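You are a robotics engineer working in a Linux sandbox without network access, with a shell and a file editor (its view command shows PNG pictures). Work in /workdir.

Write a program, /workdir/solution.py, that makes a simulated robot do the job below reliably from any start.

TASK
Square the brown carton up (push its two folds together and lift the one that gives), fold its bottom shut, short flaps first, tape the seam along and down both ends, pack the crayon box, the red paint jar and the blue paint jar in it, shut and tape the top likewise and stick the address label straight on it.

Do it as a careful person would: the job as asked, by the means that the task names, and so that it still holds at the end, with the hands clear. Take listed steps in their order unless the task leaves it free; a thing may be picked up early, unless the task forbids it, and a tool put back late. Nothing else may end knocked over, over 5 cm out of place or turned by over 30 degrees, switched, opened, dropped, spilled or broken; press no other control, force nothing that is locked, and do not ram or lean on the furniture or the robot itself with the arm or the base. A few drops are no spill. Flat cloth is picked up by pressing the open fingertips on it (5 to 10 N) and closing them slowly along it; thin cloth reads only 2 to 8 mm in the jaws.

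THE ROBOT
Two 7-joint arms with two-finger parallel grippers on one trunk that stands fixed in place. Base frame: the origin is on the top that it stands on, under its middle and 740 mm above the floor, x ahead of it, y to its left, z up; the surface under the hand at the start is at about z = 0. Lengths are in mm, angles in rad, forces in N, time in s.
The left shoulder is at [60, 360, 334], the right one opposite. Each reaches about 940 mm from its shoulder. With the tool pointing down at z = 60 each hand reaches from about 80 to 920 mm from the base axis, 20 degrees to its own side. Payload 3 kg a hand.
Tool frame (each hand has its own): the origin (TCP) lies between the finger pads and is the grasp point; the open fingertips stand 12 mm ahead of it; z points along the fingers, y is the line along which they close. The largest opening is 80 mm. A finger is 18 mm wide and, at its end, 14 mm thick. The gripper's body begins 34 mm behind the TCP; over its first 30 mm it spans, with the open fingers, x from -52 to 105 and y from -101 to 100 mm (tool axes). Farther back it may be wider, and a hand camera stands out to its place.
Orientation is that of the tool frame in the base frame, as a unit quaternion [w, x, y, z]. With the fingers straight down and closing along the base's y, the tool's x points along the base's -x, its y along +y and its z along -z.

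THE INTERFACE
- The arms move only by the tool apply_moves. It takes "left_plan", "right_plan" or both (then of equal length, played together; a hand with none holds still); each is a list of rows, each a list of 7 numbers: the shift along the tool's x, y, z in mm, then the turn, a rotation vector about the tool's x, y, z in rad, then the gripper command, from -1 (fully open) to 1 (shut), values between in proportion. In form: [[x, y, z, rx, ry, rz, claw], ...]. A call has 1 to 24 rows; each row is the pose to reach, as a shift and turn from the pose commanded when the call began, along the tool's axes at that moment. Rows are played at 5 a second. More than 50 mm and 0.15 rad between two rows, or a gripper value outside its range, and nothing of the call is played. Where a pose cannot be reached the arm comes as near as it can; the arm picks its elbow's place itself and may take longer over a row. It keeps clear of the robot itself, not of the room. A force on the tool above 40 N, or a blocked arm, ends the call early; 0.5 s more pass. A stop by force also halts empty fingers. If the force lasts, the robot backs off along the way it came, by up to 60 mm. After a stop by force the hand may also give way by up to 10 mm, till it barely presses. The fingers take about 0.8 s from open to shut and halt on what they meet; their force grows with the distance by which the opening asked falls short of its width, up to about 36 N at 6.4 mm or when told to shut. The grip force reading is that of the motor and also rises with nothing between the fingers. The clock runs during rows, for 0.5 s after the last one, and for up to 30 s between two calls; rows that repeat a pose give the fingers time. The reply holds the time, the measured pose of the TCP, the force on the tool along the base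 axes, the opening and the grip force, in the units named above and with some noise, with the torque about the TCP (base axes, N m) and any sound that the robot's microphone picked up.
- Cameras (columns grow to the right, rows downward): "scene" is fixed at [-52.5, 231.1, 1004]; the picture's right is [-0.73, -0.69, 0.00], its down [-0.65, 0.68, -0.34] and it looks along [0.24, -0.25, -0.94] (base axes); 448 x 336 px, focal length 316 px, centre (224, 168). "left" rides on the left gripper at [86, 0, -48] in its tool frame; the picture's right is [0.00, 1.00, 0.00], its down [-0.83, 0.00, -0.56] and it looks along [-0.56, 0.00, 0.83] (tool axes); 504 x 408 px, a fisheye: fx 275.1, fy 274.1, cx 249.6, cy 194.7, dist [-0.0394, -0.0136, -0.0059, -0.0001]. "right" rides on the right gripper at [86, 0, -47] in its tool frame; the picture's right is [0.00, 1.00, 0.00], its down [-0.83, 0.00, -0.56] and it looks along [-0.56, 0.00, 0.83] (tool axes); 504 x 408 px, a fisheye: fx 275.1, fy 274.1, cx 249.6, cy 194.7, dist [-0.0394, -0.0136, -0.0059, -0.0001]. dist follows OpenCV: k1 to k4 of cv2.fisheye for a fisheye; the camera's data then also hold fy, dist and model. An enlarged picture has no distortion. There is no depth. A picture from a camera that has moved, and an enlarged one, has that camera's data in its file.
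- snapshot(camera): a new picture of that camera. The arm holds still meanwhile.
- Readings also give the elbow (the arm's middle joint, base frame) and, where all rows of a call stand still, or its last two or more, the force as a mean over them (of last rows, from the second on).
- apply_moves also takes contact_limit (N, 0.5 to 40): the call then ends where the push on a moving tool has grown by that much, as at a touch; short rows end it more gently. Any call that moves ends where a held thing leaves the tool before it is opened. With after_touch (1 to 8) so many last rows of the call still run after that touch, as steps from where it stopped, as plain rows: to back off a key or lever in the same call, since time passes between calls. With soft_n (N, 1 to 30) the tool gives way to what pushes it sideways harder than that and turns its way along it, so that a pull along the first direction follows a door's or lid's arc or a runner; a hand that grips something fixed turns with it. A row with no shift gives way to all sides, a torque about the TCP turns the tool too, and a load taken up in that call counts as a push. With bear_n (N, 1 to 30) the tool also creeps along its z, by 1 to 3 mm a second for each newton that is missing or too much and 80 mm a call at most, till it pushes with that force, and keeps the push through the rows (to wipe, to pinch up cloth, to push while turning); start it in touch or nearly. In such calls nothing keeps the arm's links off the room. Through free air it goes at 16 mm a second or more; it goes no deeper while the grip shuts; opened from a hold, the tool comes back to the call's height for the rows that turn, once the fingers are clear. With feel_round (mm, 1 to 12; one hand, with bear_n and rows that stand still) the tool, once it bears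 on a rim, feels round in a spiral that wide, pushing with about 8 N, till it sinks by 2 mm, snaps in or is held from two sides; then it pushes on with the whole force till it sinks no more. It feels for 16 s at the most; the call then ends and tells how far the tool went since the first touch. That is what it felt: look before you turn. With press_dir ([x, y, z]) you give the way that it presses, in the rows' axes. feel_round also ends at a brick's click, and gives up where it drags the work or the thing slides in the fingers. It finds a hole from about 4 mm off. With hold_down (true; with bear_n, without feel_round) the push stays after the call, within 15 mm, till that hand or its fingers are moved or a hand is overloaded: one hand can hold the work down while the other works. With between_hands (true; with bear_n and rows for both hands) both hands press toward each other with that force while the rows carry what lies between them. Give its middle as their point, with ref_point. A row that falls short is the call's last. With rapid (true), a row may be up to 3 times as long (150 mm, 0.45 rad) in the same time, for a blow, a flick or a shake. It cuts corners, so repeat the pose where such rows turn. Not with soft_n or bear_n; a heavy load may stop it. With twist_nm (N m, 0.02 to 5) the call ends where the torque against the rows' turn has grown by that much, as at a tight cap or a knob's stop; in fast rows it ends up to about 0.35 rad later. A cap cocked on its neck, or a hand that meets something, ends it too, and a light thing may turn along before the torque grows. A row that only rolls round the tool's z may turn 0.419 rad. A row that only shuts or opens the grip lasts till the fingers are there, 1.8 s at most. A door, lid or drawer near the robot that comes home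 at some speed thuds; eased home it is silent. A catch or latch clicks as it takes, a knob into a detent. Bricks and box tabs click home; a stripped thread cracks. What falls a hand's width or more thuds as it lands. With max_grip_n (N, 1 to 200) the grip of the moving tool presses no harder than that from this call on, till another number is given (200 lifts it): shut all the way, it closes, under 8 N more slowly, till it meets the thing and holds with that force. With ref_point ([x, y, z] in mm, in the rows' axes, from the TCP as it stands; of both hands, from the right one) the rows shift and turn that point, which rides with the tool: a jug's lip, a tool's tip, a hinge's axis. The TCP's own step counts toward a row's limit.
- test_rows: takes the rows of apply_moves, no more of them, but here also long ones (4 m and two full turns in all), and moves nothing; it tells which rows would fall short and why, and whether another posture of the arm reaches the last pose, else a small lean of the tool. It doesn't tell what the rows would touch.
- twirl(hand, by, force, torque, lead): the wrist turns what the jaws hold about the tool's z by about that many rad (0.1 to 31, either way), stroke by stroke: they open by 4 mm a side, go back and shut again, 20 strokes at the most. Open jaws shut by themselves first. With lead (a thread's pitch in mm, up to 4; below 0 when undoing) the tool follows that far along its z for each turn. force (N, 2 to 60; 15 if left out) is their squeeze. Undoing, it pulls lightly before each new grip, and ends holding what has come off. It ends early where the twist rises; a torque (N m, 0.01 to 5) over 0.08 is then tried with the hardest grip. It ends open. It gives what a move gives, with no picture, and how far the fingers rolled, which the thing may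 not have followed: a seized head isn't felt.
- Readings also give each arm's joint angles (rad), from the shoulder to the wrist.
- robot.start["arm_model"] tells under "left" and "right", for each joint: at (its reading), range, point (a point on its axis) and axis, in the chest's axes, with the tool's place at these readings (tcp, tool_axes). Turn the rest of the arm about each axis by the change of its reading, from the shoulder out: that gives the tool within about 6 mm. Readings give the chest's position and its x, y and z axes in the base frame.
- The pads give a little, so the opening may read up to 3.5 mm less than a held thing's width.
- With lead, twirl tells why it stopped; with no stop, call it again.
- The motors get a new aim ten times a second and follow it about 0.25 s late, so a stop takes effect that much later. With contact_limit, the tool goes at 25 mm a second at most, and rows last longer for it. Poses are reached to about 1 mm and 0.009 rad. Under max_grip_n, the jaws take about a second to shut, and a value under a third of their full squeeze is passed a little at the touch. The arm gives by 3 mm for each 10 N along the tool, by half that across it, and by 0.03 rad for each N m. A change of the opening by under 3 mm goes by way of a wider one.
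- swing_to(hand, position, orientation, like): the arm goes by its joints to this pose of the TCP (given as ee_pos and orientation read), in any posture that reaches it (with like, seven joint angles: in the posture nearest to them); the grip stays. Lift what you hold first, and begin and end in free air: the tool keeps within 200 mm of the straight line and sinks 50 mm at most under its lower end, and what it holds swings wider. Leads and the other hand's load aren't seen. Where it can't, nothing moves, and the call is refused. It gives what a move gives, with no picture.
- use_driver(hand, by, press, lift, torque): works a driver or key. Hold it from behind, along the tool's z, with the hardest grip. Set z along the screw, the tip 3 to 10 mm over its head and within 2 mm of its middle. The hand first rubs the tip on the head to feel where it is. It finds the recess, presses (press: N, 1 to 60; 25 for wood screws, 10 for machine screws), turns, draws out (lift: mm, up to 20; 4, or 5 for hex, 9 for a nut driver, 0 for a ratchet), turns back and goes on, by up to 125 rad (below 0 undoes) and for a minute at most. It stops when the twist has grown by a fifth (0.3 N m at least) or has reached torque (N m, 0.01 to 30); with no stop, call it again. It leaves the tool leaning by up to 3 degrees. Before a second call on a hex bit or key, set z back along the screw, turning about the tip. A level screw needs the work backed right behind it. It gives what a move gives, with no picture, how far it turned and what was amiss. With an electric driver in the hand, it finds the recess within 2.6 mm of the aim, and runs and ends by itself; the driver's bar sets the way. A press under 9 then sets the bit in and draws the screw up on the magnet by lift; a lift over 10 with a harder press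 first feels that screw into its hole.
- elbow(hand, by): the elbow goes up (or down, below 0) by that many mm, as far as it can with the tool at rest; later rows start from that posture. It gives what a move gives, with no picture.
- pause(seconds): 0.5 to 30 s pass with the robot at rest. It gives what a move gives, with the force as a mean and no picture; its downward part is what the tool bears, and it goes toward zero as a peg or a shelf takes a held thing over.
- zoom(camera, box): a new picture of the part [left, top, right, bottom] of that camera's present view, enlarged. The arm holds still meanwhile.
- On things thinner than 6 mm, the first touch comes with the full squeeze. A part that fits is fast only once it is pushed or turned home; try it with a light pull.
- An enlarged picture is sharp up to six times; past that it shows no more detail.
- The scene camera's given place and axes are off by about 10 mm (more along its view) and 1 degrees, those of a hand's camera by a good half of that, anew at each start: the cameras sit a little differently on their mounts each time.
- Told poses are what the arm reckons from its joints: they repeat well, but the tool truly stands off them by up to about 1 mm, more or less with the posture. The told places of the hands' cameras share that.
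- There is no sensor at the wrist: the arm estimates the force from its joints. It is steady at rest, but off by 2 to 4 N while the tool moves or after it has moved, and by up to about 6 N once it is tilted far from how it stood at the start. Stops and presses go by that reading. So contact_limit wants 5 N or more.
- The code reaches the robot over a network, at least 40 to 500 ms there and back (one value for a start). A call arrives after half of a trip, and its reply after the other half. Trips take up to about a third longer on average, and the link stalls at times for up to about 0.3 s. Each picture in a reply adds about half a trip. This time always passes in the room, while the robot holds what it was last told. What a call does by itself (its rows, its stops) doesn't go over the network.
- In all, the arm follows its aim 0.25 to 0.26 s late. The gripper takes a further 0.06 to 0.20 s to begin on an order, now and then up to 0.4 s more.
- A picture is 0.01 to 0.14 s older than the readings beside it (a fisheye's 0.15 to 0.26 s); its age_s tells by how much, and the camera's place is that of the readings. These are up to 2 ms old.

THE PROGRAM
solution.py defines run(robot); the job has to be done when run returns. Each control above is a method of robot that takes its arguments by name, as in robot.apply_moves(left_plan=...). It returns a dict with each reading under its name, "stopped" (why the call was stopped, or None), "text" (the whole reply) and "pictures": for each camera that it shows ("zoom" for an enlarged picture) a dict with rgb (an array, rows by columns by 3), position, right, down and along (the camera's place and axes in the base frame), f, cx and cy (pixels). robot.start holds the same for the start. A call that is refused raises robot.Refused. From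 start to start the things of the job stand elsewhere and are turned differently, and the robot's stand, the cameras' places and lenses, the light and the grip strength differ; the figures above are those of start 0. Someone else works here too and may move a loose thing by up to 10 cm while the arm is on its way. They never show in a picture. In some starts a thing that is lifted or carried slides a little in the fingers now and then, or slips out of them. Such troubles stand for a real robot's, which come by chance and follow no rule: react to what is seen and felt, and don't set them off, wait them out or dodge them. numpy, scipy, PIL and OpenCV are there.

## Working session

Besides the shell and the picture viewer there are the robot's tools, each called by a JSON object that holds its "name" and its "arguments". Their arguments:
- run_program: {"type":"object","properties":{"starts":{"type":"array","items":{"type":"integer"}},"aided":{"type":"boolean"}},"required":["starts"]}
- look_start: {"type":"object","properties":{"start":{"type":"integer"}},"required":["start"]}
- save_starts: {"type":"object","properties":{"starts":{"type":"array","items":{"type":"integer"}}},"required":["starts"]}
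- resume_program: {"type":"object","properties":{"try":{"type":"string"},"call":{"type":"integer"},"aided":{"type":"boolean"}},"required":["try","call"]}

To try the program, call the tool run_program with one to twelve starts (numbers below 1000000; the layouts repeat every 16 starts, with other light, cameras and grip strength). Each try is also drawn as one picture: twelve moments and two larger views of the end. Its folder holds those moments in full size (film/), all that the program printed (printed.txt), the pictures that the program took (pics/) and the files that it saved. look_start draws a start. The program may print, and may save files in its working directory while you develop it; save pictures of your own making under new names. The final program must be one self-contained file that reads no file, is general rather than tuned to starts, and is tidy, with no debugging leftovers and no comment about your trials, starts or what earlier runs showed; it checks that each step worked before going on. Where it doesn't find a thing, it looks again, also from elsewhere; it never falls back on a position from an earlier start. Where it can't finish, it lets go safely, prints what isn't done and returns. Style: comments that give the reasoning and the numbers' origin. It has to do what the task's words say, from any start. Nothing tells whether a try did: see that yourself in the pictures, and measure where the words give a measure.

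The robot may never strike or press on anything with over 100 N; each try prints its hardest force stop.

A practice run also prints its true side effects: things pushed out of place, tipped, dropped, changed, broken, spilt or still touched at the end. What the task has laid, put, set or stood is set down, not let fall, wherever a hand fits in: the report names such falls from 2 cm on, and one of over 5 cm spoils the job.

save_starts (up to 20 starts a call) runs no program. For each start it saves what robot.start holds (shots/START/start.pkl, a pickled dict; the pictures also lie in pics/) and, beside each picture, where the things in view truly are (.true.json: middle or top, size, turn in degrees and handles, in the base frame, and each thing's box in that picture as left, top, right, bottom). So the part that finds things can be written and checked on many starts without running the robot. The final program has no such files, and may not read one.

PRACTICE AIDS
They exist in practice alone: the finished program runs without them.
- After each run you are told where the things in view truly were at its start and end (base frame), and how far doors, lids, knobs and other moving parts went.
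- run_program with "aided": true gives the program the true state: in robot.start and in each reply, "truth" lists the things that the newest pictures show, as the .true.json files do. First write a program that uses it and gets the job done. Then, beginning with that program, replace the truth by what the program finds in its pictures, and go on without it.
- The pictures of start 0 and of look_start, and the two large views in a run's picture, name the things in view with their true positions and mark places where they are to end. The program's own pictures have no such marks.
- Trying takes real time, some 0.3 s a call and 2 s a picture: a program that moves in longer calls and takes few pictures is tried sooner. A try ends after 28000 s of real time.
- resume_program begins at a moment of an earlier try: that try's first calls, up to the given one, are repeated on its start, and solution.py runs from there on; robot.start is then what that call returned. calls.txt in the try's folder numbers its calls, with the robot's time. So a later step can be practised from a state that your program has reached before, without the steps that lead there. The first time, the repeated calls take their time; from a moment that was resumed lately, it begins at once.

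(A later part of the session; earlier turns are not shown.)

```bash
cd /workdir; cat src/a_geom.py src/b_kin.py src/c_motion.py
```

```text
import collections
import contextlib
import copy
import itertools

import cv2
import numpy as np
from scipy.linalg import eigvalsh
from scipy.spatial.distance import cdist
from scipy.spatial.transform import Rotation

X, Y, Z = np.eye(3)
DEG = np.pi / 180
OTHER = {"left": "right", "right": "left"}


class Failed(Exception):
    """A step that could not be done; its text says which and why."""


# ------------------------------------------------------------------ geometry
# Poses are 4x4 matrices in the base frame, lengths mm, angles rad.

def vec(*v):
    return np.array(v, float)


def unit(v):
    v = np.asarray(v, float)
    return v / np.linalg.norm(v, axis=-1, keepdims=True)


def norm(v):
    return np.linalg.norm(v, axis=-1)


def level(angle):
    return vec(np.cos(angle), np.sin(angle), 0)


def wrap(a, period=2 * np.pi):
    return (a + period / 2) % period - period / 2


def turn(axis, angle):
    return Rotation.from_rotvec(np.asarray(axis, float) * angle).as_matrix()


def rotvec(R):
    return Rotation.from_matrix(R).as_rotvec()


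def pose(p=(0, 0, 0), R=None):
    T = np.eye(4)
    T[:3, 3] = p
    if R is not None:
        T[:3, :3] = R
    return T


def flat_pose(x, y, yaw, z=0.0):
    return pose((x, y, z), turn(Z, yaw))


def yaw_of(T):
    return np.arctan2(T[1, 0], T[0, 0])


def inv(T):
    return pose(-T[:3, :3].T @ T[:3, 3], T[:3, :3].T)


def at(T, p):
    """The point(s) p of frame T, in the base frame."""
    return np.asarray(p, float) @ T[:3, :3].T + T[:3, 3]


def moved(T, d):
    return pose(T[:3, 3] + d, T[:3, :3])


def about(point, axis, angle):
    """The rigid turn about a line."""
    R = turn(axis, angle)
    return pose(point - R @ point, R)


def axes(z, x=None, y=None):
    """Right-handed axes with this z, and x (or y) as near to the given one as it can be."""
    z = unit(z)
    if x is None:
        x = np.cross(y, z)
    y = unit(np.cross(z, x))
    return np.column_stack([np.cross(y, z), y, z])


def placed(R, local, world):
    """The pose with axes R whose point `local` lies at `world`."""
    return pose(np.asarray(world, float) - R @ np.asarray(local, float), R)


def between(A, B, s):
    w = rotvec(B[:3, :3] @ A[:3, :3].T)
    return pose(A[:3, 3] + s * (B[:3, 3] - A[:3, 3]), turn(w, s) @ A[:3, :3])


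def gap(A, B):
    """Distance and angle between two poses."""
    return norm(A[:3, 3] - B[:3, 3]), norm(rotvec(A[:3, :3].T @ B[:3, :3]))


def steps_between(A, B, mm, rad):
    d, a = gap(A, B)
    return max(1, int(np.ceil(max(d / mm, a / rad) - 1e-6)))


def densify(poses, mm, rad):
    out = [poses[0]]
    for A, B in zip(poses, poses[1:]):
        n = steps_between(A, B, mm, rad)
        out += [between(A, B, k / n) for k in range(1, n + 1)]
    return out


# Each shape tells its distance from points, and how far rays go before they enter it.

def first_hit(near, far):
    """Where rays enter the overlap of the spans (last axis) in which they are inside a shape."""
    near, far = near.max(-1), far.min(-1)
    return np.where((near < far) & (near > 0), near, np.inf)


class Block:
    """A box, given by its bounds in frame T."""

    def __init__(self, low, high, T=np.eye(4)):
        low, high = vec(*low), vec(*high)
        self.R, self.centre, self.half = T[:3, :3], at(T, (low + high) / 2), (high - low) / 2

    def distance(self, p):
        d = np.abs((p - self.centre) @ self.R) - self.half
        return norm(np.maximum(d, 0)) + np.minimum(d.max(-1), 0)

    def entry(self, origin, rays):
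        way = rays @ self.R + 1e-12
        middle, half = (self.centre - origin) @ self.R / way, self.half / np.abs(way)
        return first_hit(middle - half, middle + half)

    def edges(self, spacing):
        """Points along the edges, each with its edge's direction."""
        for axis, a, b in itertools.product(range(3), (-1, 1), (-1, 1)):
            n = int(2 * self.half[axis] / spacing)
            for k in range(n):
                corner = np.roll([(2 * k + 1) / n - 1, a, b], axis) * self.half
                yield self.centre + self.R @ corner, self.R[:, axis]


class Post:
    """An upright cylinder."""

    def __init__(self, xy, radius, foot, top):
        self.xy, self.radius = vec(*xy[:2]), radius
        self.middle, self.half = (top + foot) / 2, (top - foot) / 2

    def distance(self, p):
        d = np.stack([norm(p[..., :2] - self.xy) - self.radius,
                      np.abs(p[..., 2] - self.middle) - self.half], -1)
        return norm(np.maximum(d, 0)) + np.minimum(d.max(-1), 0)

    def entry(self, origin, rays):
        to_axis, level, steep = self.xy - origin[:2], norm(rays[..., :2]) + 1e-12, rays[..., 2] + 1e-12
        nearest = rays[..., :2] @ to_axis / level
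        chord = np.sqrt(np.maximum(self.radius ** 2 - to_axis @ to_axis + nearest ** 2, 0))
        middle = np.stack([nearest / level, (self.middle - origin[2]) / steep], -1)
        half = np.stack([chord / level, self.half / np.abs(steep)], -1)
        return first_hit(middle - half, middle + half)

    def edges(self, spacing):
        for end, a in itertools.product((-1, 1), np.arange(0, 2 * np.pi, min(spacing / self.radius, 0.3))):
            out = vec(np.cos(a), np.sin(a), 0)
            yield vec(*self.xy, self.middle + end * self.half) + self.radius * out, np.cross(Z, out)


class Balls:
    """A set of spheres, as which an arm is drawn."""

    def __init__(self, centres, radii):
        self.centres, self.radii = centres, radii

    def distance(self, p):
        batches = np.array_split(p.reshape(-1, 3), 1 + p.size * len(self.radii) // 10 ** 6)     # to spare memory
        return np.concatenate([(cdist(b, self.centres) - self.radii).min(1) for b in batches]).reshape(p.shape[:-1])

    def entry(self, origin, rays):
        nearest = rays @ (self.centres - origin).T
        chord = np.sqrt(np.maximum(self.radii ** 2 - norm(self.centres - origin) ** 2 + nearest ** 2, 0))
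        return first_hit((nearest - chord)[..., None], (nearest + chord)[..., None]).min(-1)


class Thing:
    """Shapes that stand together at the pose T (None while it is unknown). The thing is found
    by the outline of its `marked` shapes; the `plain` ones only take room. `tints` lists the tints
    that all marked shapes may have, or holds such a list for each. It counts as found where the
    share `enough` of its outline is seen."""

    def __init__(self, name, tints, marked, plain=(), T=None, enough=0.6):
        self.name, self.tints, self.marked, self.plain = name, tints, list(marked), list(plain)
        self.T, self.enough = T, enough

    def distance(self, p):
        own = at(inv(self.T), p)
        return np.min([shape.distance(own) for shape in self.marked + self.plain], 0)

    def entry(self, origin, rays, shapes=None):
        origin, rays = at(inv(self.T), origin), rays @ self.T[:3, :3]
        shapes = self.marked + self.plain if shapes is None else shapes
        return np.min([shape.entry(origin, rays) for shape in shapes], 0, initial=np.inf)

    def edges(self, spacing):
        """Points along the marked shapes' edges, the edges' directions and the shapes' numbers."""
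        points, ways, owners = zip(*[(*edge, k) for k, shape in enumerate(self.marked) for edge in shape.edges(spacing)])
        return at(self.T, points), ways @ self.T[:3, :3].T, np.array(owners)

    def middle(self):
        points = self.edges(15)[0]
        return (points.min(0) + points.max(0)) / 2

    def size(self):
        return np.ptp(self.edges(15)[0], axis=0).max()


# ------------------------------------------------------------------ the arm's shape and joints

def hand_balls():
    """The gripper without its fingers as spheres (x, y, z, r) in the tool frame. The outer
    bounds are the stated ones; the parts within them were measured in pictures of the hand."""
    body = [(0, y, z, 21) for y in np.linspace(-81, 81, 9) for z in (-54, -78)]
    corners = [(x, y, -42, 9) for x in (-9, 9) for y in (-93, 93)]
    back_box = [(-37, y, z, 17) for y in (-6, 6) for z in (-58, -74)]
    camera = [(89, 0, -52, 19), (66, 0, -66, 10), (46, 0, -76, 12)]
    flange = [(0, 0, -92, 34), (0, 0, -135, 48)]
    plug_and_grip = [(0, y, -120, 24) for y in (-68, 68)]
    return np.array(body + corners + back_box + camera + flange + plug_and_grip, float)


class Chain:
    """One arm's kinematics from robot.start["arm_model"]; works on many postures at once."""

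    def __init__(self, model, chest):
        self.q0 = vec(*model["at"])
        self.low, self.high = np.array(model["range"]).T
        self.point = at(chest, model["point"])
        self.axis = unit(np.array(model["axis"]) @ chest[:3, :3].T)
        tool_axes = Rotation.from_matrix(np.array(model["tool_axes"]).T).as_matrix()
        self.tool = chest @ pose(model["tcp"], tool_axes)
        self.cross = np.array([np.cross(a, np.eye(3)).T for a in self.axis])
        self.shoulder = self.point[1]
        # Links as spheres: tubes of 60 mm radius, joint housings 65 mm to either side. The arms
        # mirror each other: the forearm's thin half runs on the side toward the other arm.
        p, a = self.point, self.axis
        upper, fore = unit(p[2] - p[1]), a[4] * np.sign(a[4] @ (p[4] - p[3]))
        back = -self.tool[:3, 2]
        at_elbow, at_wrist = -np.sign(self.shoulder[1]) * a[[3, 5]]
        balls = [(0, p[1] + s * a[1], 64) for s in (-65, 0, 65)]
        balls += [(0, p[1] - s * Z, 62) for s in (80, 150)]
        balls += [(1, p[1] + s * upper, 60) for s in (110, 170, 225)]
        balls += [(2, (p[2] + p[3]) / 2 - 40 * upper + 35 * at_elbow, 60)]
        balls += [(2, p[3] + s * at_elbow, 58) for s in (-55, 0, 55)]
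        balls += [(3, (p[3] + p[4]) / 2 - 152 * fore - 35 * at_elbow, 60)]
        balls += [(4, p[4] - s * fore, 58) for s in (300, 250, 200)]
        balls += [(4, p[4] - s * fore + d * at_wrist, r) for s, d, r in ((140, 55, 42), (75, 80, 40), (0, 80, 54))]
        balls += [(5, p[4] + 10 * at_wrist, 56)]
        balls += [(5, p[6] + s * back, 48) for s in (70, 110, 145)]
        self.link = np.array([b[0] for b in balls])
        self.centre = np.array([b[1] for b in balls])
        self.radius = np.array([b[2] for b in balls], float)

    def links(self, Q):
        """Turn (n,7,3,3) and shift (n,7,3) of each link from the model's posture."""
        d = np.atleast_2d(Q) - self.q0
        s, c = np.sin(d)[..., None, None], np.cos(d)[..., None, None]
        own = np.eye(3) + s * self.cross + (1 - c) * (self.cross @ self.cross)
        shift = self.point - (own @ self.point[..., None])[..., 0]
        R, t = own.copy(), shift.copy()
        for j in range(1, 7):
            R[:, j] = R[:, j - 1] @ own[:, j]
            t[:, j] = t[:, j - 1] + (R[:, j - 1] @ shift[:, j, :, None])[..., 0]
        return R, t

    def tools(self, R, t):
        return R[:, 6] @ self.tool[:3, :3], R[:, 6] @ self.tool[:3, 3] + t[:, 6]

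    def tool_pose(self, q):
        Rt, pt = self.tools(*self.links(q))
        return pose(pt[0], Rt[0])

    def elbow(self, q):
        R, t = self.links(q)
        return R[0, 3] @ self.point[3] + t[0, 3]

    def jacobians(self, R, t):
        """How each joint shifts and turns the tool, as (n,7,6); a radian counts as 300 mm."""
        a = (R @ self.axis[..., None])[..., 0]
        p = (R @ self.point[..., None])[..., 0] + t
        return np.concatenate([np.cross(a, self.tools(R, t)[1][:, None] - p), 300 * a], -1)

    def agility(self, Q):
        """How far (mm) a radian of joint motion takes the tool in its worst direction."""
        return np.linalg.svd(self.jacobians(*self.links(Q)), compute_uv=False)[:, -1]

    def solve(self, Q, T, rounds):
        """Least joint change from each posture in Q to the pose T; also the error left, in mm."""
        Q = np.atleast_2d(Q).copy()
        for k in range(rounds + 1):
            R, t = self.links(Q)
            Rt, pt = self.tools(R, t)
            e = np.hstack([T[:3, 3] - pt, 300 * rotvec(T[:3, :3] @ Rt.transpose(0, 2, 1))])
            if k == rounds or np.abs(e).max() < 0.05:
                return Q, norm(e)
            J = self.jacobians(R, t)
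            step = (J @ np.linalg.solve(J.transpose(0, 2, 1) @ J + 25 * np.eye(6), e[..., None]))[..., 0]
            step *= np.minimum(1, 0.5 / (np.abs(step).max(1, keepdims=True) + 1e-9))
            Q = np.clip(Q + step, self.low, self.high)

    def all_postures(self, T, seeds):
        """Postures that reach the pose T, some 0.1 rad apart. With seven joints they form curves,
        which are walked along from the solutions that the seeds lead to."""
        found = np.zeros((0, 7))
        Q, error = self.solve(seeds, T, 40)
        while True:
            known = len(found)
            for q in Q[error < 0.5]:
                if np.abs(found - q).max(1).min(initial=1) > 0.07:
                    found = np.vstack([found, q])
            new = found[known:]
            if not len(new):
                return found
            idle = 0.16 * np.linalg.svd(self.jacobians(*self.links(new)))[0][:, :, -1]
            Q, error = self.solve(np.clip(np.vstack([new + idle, new - idle]), self.low, self.high), T, 6)

    def balls(self, Q, on_tool):
        """Centres (n,m,3) and radii of the links' spheres, followed by those on the tool."""
        R, t = self.links(Q)
        Rt, pt = self.tools(R, t)
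        arm = (R[:, self.link] @ self.centre[..., None])[..., 0] + t[:, self.link]
        hand = on_tool[:, :3] @ Rt.transpose(0, 2, 1) + pt[:, None]
        return np.concatenate([arm, hand], 1), np.concatenate([self.radius, on_tool[:, 3]])


HAND_BALLS = hand_balls()
NO_LOAD = np.zeros((0, 4))
TIP = 12.4      # from the TCP to the fingertips
Way = collections.namedtuple("Way", "track margin merit number")


class Arm:
    """What is known of one arm: its latest readings and the pose and opening last ordered."""

    def __init__(self, name, start):
        chest = pose(start["chest position"], np.array(start["chest axes"]).T)
        self.name, self.chain = name, Chain(start["arm_model"][name], chest)
        self.read(start)
        self.aim, self.opening = self.T.copy(), min(self.width, 80.0)
        self.held, self.held_at = None, None    # a thing, and the tool's pose in that thing's frame
        self.load = NO_LOAD                     # the same thing as spheres in the tool frame

    def read(self, reply):
        def get(key):
            return np.array(reply[f"{self.name}_{key}"], float)
        self.T = pose(get("ee_pos"), Rotation.from_quat(np.roll(get("orientation"), -1)).as_matrix())
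        self.q, self.force, self.moment = get("joint angles"), get("ft_force"), get("moment")
        self.width = float(get("grip_width"))

    def on_tool(self, opening=None, fingers=True, load=None):
        """Spheres that ride on the tool. A finger is 14 mm thick at its end and 26 at its root."""
        half = (self.opening if opening is None else opening) / 2
        tips = [(0, s * (half + y), z, r) for s in (-1, 1)
< truncated lines 378-439 >
...      seeds = np.vstack([arm.q, self.random.uniform(chain.low, chain.high, (100, 7))])
        tracks = chain.all_postures(path[0], seeds)[:, None]
        for T in densify(path, 30, 0.15)[1:]:
            if len(tracks):
                Q, error = chain.solve(tracks[:, -1], T, 5)
                smooth = (error < 0.5) & (np.abs(Q - tracks[:, -1]).max(1) < 0.55)
                tracks = np.concatenate([tracks, Q[:, None]], 1)[smooth]
        if not len(tracks):
            return []
        Q, shape = tracks.reshape(-1, 7), tracks.shape[:2]
        play = np.minimum(tracks - chain.low, chain.high - tracks).min((1, 2))
        margin = np.minimum(self.clearance(hand, Q, **how).reshape(shape).min(1), 100 * play)
        ease = np.minimum(margin, np.minimum(chain.agility(Q).reshape(shape).min(1) / 3, 25))
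        merit = ease + 15 * np.minimum(play, 0.5) - 2 * norm(tracks[:, 0] - arm.q) - 2 * np.abs(tracks[:, :, 2]).mean(1)
        return zip(tracks, margin, merit)

    def track(self, hand, path):
        """The postures that the arm will pass when it follows a path from where it is."""
        arm = self.arm[hand]
        track = [arm.q]
        for T in densify([arm.aim] + path, 40, 0.2)[1:]:
            track.append(arm.chain.solve(track[-1], T, 8)[0][0])
        return np.array(track)

    def swept(self, hand, path):
        return self.arm[hand].as_obstacle(self.track(hand, path))

    def route(self, hand, goal):
        """Postures from the present one to the goal with free straight ways between them: directly,
        else with the tool raised at both ends, else by two random trees grown toward each other."""
        arm = self.arm[hand]
        ends = np.array([arm.q, goal])
        at_ends = self.clearance(hand, ends)

        def reach(a, b):
            """How much of the way from a to b is free: by 25 mm, or less close to a tight end."""
            s = np.linspace(0, 1, 2 + int(np.abs(b - a).max() / 0.04))
            Q = a + s[:, None] * (b - a)
            needed = np.minimum(25, (at_ends - 2 + 15 * norm(Q[:, None] - ends)).min(1))
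            blocked = np.flatnonzero(self.clearance(hand, Q) < needed)
            return s[max(blocked[0] - 2, 0)] if len(blocked) else 1.0

        def grow(tree, target, stride):
            branch = min(tree, key=lambda b: norm(b[-1] - target))
            step = (target - branch[-1]) * min(1, stride / (norm(target - branch[-1]) + 1e-9))
            part = reach(branch[-1], branch[-1] + step)
            if part > 0:
                tree.append(branch + [branch[-1] + part * step])
            return part

        def raised(q, height):
            T = arm.chain.tool_pose(q)
            for z in np.arange(T[2, 3], height, 40):
                q = arm.chain.solve(q, moved(T, Z * (z + 40 - T[2, 3])), 6)[0][0]
            return np.clip(q, arm.chain.low + 0.15, arm.chain.high - 0.15)

        def shortened(way):
            for _ in range(4):
                way = [a + s * (b - a) for a, b in zip(way, way[1:]) for s in (0, 0.5)] + way[-1:]
                short, i = [way[0]], 0
                while i < len(way) - 1:
                    i = next(j for j in range(len(way) - 1, i, -1) if j == i + 1 or reach(way[i], way[j]) == 1)
                    short.append(way[i])
                way = short[::-1]
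            return way

        if reach(*ends) == 1:
            return list(ends)
        for height in (200, 280, 360, 440):
            way = [ends[0], raised(ends[0], height), raised(ends[1], height), ends[1]]
            if all(reach(a, b) == 1 for a, b in zip(way, way[1:])):
                return shortened(way)
        trees = [[[ends[0]]], [[ends[1]]]]
        for k in range(1500):
            mine, theirs = trees[k % 2], trees[1 - k % 2]
            middle = ends[0] + self.random.uniform() * (ends[1] - ends[0])
            sample = middle + self.random.normal(0, min(0.3 + k / 200, 1.5), 7)
            sample = np.clip(sample, arm.chain.low + 0.1, arm.chain.high - 0.1)
            if grow(mine, sample, 0.9) > 0 and grow(theirs, mine[-1][-1], np.inf) == 1:
                return shortened(trees[0][-1] + trees[1][-1][-2::-1])
        return None

    # -------------------------------------------------------------- moving

    def note(self, reply):
        """Take in a reply; gives why the robot stopped, or None."""
        self.clock = reply["t"]  #DEV
        for arm in self.arm.values():
            arm.read(reply)
        for line in reply["text"].splitlines():
            if line.startswith("heard:"):
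                self.heard += line[6:].replace(",", " ").split()
        return reply["stopped"]

    def check_hold(self, stopped):
        """If a held thing has slipped out, expect it under the hand, to be looked for there.
        The robot also reports a loss when a thing only shifts, so the jaws must be empty as well."""
        for hand, arm in self.arm.items():
            if arm.held and stopped and f"({hand} hand): the held thing left" in stopped:
                self.rest(1)
                log("lost?", arm.width)  #DEV
                if arm.width < 0.1:
                    T, self.fallen = arm.T @ inv(arm.held_at), arm.held
                    self.let_go(hand, 80, flat_pose(*T[:2, 3], yaw_of(T), arm.held.T[2, 3]))
                    raise Failed(f"the {self.fallen.name} slipped out of the fingers")

    def swing(self, hand, q, T=None):
        """Go to a posture by the joints, in pieces short enough that swing_to takes them straight."""
        arm = self.arm[hand]
        first = arm.q
        n = max(1, int(np.ceil(np.abs((q - first) * (1, 1, 1, 1, 0.7, 0.7, 0.3)).max() / 0.7)))
        for k in range(1, n + 1):
            like = first + (q - first) * k / n
            goal = T if k == n and T is not None else arm.chain.tool_pose(like)
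            turned = np.roll(Rotation.from_matrix(goal[:3, :3]).as_quat(), 1)
            try:
                stopped = self.note(self.robot.swing_to(hand=hand, position=goal[:3, 3].tolist(),
                                                        orientation=turned.tolist(), like=like.tolist()))
            except self.robot.Refused as why:
                log("refused", hand, like, why)  #DEV
                return False
            arm.aim = arm.T.copy() if stopped else goal
            log("swing", hand, arm.T[:3, 3], "q", arm.q, "off", np.abs(arm.q - like).max(), stopped, level=1 if stopped or np.abs(arm.q - like).max() > 0.15 else 2)  #DEV
            self.check_hold(stopped)
            # Where two joints lie in line they can share a turn in another way, which does no harm.
            same_shape = norm(arm.chain.elbow(arm.q) - arm.chain.elbow(like)) < 30
            if stopped or np.abs(arm.q - like).max() > (1.0 if same_shape else 0.35):
                return False
        return True

    def go_to(self, hand, q, T=None):
        """Go to a posture round the obstacles; tells whether the arm got there."""
        way = self.route(hand, q)
        return bool(way) and all(self.swing(hand, p) for p in way[1:-1]) and self.swing(hand, q, T)

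    def choices(self, hand, paths, least=0.0, **how):
        """Ways to follow one of several paths that do the same work, best first."""
        ways = [Way(*way, number) for number, path in enumerate(paths)
                for way in self.ways_along(hand, poses_of(path), **how)]
        ways.sort(key=lambda way: -way.merit)
        log("choices", hand, len(ways), ways and (round(max(ways, key=lambda w: w.merit).margin), dev_why(self, hand, max(ways, key=lambda w: w.merit).track, **how)), level=2 if any(w.margin > least + 5 for w in ways) else 1)  #DEV
        return [way for way in ways if way.margin > least]

    def travel(self, hand, *paths, **how):
        """Bring the hand through free air to the first pose of one of the paths, in a posture
        from which the rest of it can be followed, and give that path's number."""
        for attempt in range(8):
            ways = self.choices(hand, paths, **how)
            if not ways:
                break
            way = ways[attempt // 2 * 3 % len(ways)]
            if self.go_to(hand, way.track[0], poses_of(paths[way.number])[0]):
                return way.number
        raise Failed(f"the {hand} hand found no way to {np.round(poses_of(paths[0])[0][:3, 3])}")

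    def apart(self, left, right):
        """Least distance between the arms while they run along two tracks in step."""
        balls = []
        for arm, track in zip(self.arm.values(), (left, right)):
            steps = np.linspace(0, len(track) - 1, 9).round().astype(int)
            balls.append(arm.chain.balls(track[steps], arm.on_tool()))
        (A, a), (B, b) = balls
        return (norm(A[:, :, None] - B[:, None]) - a[:, None] - b).min()

    def travel_both(self, paths, **how):
        """Like travel, for work that the hands do together; `paths` holds each hand's choices."""
        for attempt in range(6):
            ways = [self.choices(hand, paths[hand], other=False, **how)[attempt // 3 * 2:][:10] for hand in OTHER]
            pairs = [(self.apart(a.track, b.track), a, b) for a, b in itertools.product(*ways)]
            pairs = [p for p in pairs if p[0] > 0]
            if not pairs:
                continue
            chosen = dict(zip(OTHER, max(pairs, key=lambda p: min(p[0], 30) + p[1].merit + p[2].merit)[1:]))
            # The hand whose place is the freer of the other arm goes first.
            room = {"left": self.apart(chosen["left"].track[:1], self.arm["right"].q[None]),
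                    "right": self.apart(self.arm["left"].q[None], chosen["right"].track[:1])}
            order = sorted(OTHER, key=room.get, reverse=True)
            if room[order[0]] < 25:
                self.park(order[1])
            if all(self.go_to(h, chosen[h].track[0], poses_of(paths[h][chosen[h].number])[0]) for h in order):
                return {hand: way.number for hand, way in chosen.items()}
        raise Failed("the hands found no way to their work")

    def park(self, hand):
        """Hold the hand high in front of its own shoulder, out of the other's way."""
        side = 1 if hand == "left" else -1
        self.travel(hand, [pose((400, 480 * side, 400), axes(-Z, x=-X))])

    def follow(self, speed=150.0, spin=0.7, dwell=0, left=None, right=None, **options):
        """Lead the tools along their paths, in step with each other, at `speed` mm/s and `spin`
        rad/s at most. A path holds poses, or pairs of a pose and the jaws' opening. Gives why
        the robot stopped, or None."""
        paths = {}
        for h, path in (("left", left), ("right", right)):
            if path is not None:
                paths[h] = [(self.arm[h].aim, self.arm[h].opening)]
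                for step in path:
                    paths[h].append(step if isinstance(step, tuple) else (step, paths[h][-1][1]))
        rows = {h: [] for h in paths}
        for i in range(1, min(map(len, paths.values()))):
            n = max(steps_between(p[i - 1][0], p[i][0], speed / 5, spin / 5) for p in paths.values())
            for h, p in paths.items():
                (A, a), (B, b) = p[i - 1], p[i]
                rows[h] += [(between(A, B, k / n), a + (b - a) * k / n) for k in range(1, n + 1)]
        rows = {h: r + r[-1:] * dwell for h, r in rows.items()}
        for first in range(0, min(map(len, rows.values())), 24):
            plans = {}
            for h in rows:
                arm = self.arm[h]
                steps = [(inv(arm.aim) @ T, opening) for T, opening in rows[h][first:first + 24]]
                plans[h + "_plan"] = [[*S[:3, 3].tolist(), *rotvec(S[:3, :3]).tolist(),
                                       float(np.clip(1 - opening / 40, -1, 1))] for S, opening in steps]
                arm.aim, arm.opening = rows[h][first + len(steps) - 1]
            stopped = self.note(self.robot.apply_moves(**plans, **options))
            for h in rows:
                arm = self.arm[h]
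                log("rows", h, "t", self.clock, arm.T[:3, 3], "err", arm.T[:3, 3] - arm.aim[:3, 3], gap(arm.T, arm.aim)[1], "F", arm.force, "w", arm.width, "q", arm.q, stopped, level=1 if stopped else 2)  #DEV
                off, askew = gap(arm.T, arm.aim)
                if not stopped and "bear_n" not in options and (off > 14 or askew > 0.12):
                    stopped = "the arm fell short"
                if stopped or "bear_n" in options:
                    arm.aim = arm.T.copy()
            if stopped:
                self.check_hold(stopped)
                return stopped
        return None

    def move(self, hand, *path, **options):
        """Follow a path with one hand; a stop is a failure."""
        self.move_both(**{hand: path}, **options)

    def move_both(self, **options):
        stopped = self.follow(**options)
        if stopped:
            raise Failed(f"a move was stopped ({stopped})")

    def shift(self, hand, d, **options):
        self.move(hand, moved(self.arm[hand].aim, d), **options)

    def touch(self, hand, d, speed=15):
        """Shift by d, but only till the tool meets something; tells whether it did."""
        return bool(self.follow(**{hand: [moved(self.arm[hand].aim, d)]}, speed=speed, contact_limit=5))

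    def grip(self, hand, opening, **options):
        """Set the jaws' opening in mm; gives the opening that they came to."""
        arm = self.arm[hand]
        if opening != arm.opening or options:
            arm.opening = float(opening)
            self.follow(**{hand: [arm.aim]}, **options)
        return arm.width

    def take(self, hand, thing, width, load=NO_LOAD):
        """Shut the jaws on a thing of this width; the pads give, so it may read up to 3.5 mm less."""
        arm = self.arm[hand]
        self.grip(hand, 0)
        log("take", thing.name, arm.width)  #DEV
        if MOCK: arm.width = width  #DEV
        if not max(width - 3.5, width / 3) < arm.width < width + 2:
            self.grip(hand, min(width + 24, 80))
            raise Failed(f"the jaws missed the {thing.name}")
        arm.held, arm.held_at, arm.load = thing, inv(thing.T) @ arm.aim, load
        self.things.remove(thing)

    def let_go(self, hand, opening, T):
        """Open the jaws, and expect what they held at the pose T."""
        arm = self.arm[hand]
        arm.held.T = T
        self.things.append(arm.held)
        arm.held, arm.load = None, NO_LOAD
        self.grip(hand, opening)

    def rest(self, seconds=0.5):
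        self.note(self.robot.pause(seconds=seconds))

    def rise(self, hand):
        """Lift the hand out of its work: straight up, as far as the arm has room."""
        arm = self.arm[hand]
        track = self.track(hand, [moved(arm.aim, Z * z) for z in range(20, 101, 20)])
        room = self.clearance(hand, track, skip=self.things)
        free = np.cumprod(room[1:] > min(room[0] - 3, 10)).sum()
        if free and arm.aim[2, 3] < 280:
            self.follow(**{hand: [moved(arm.aim, Z * 20 * free)]}, speed=80)
```

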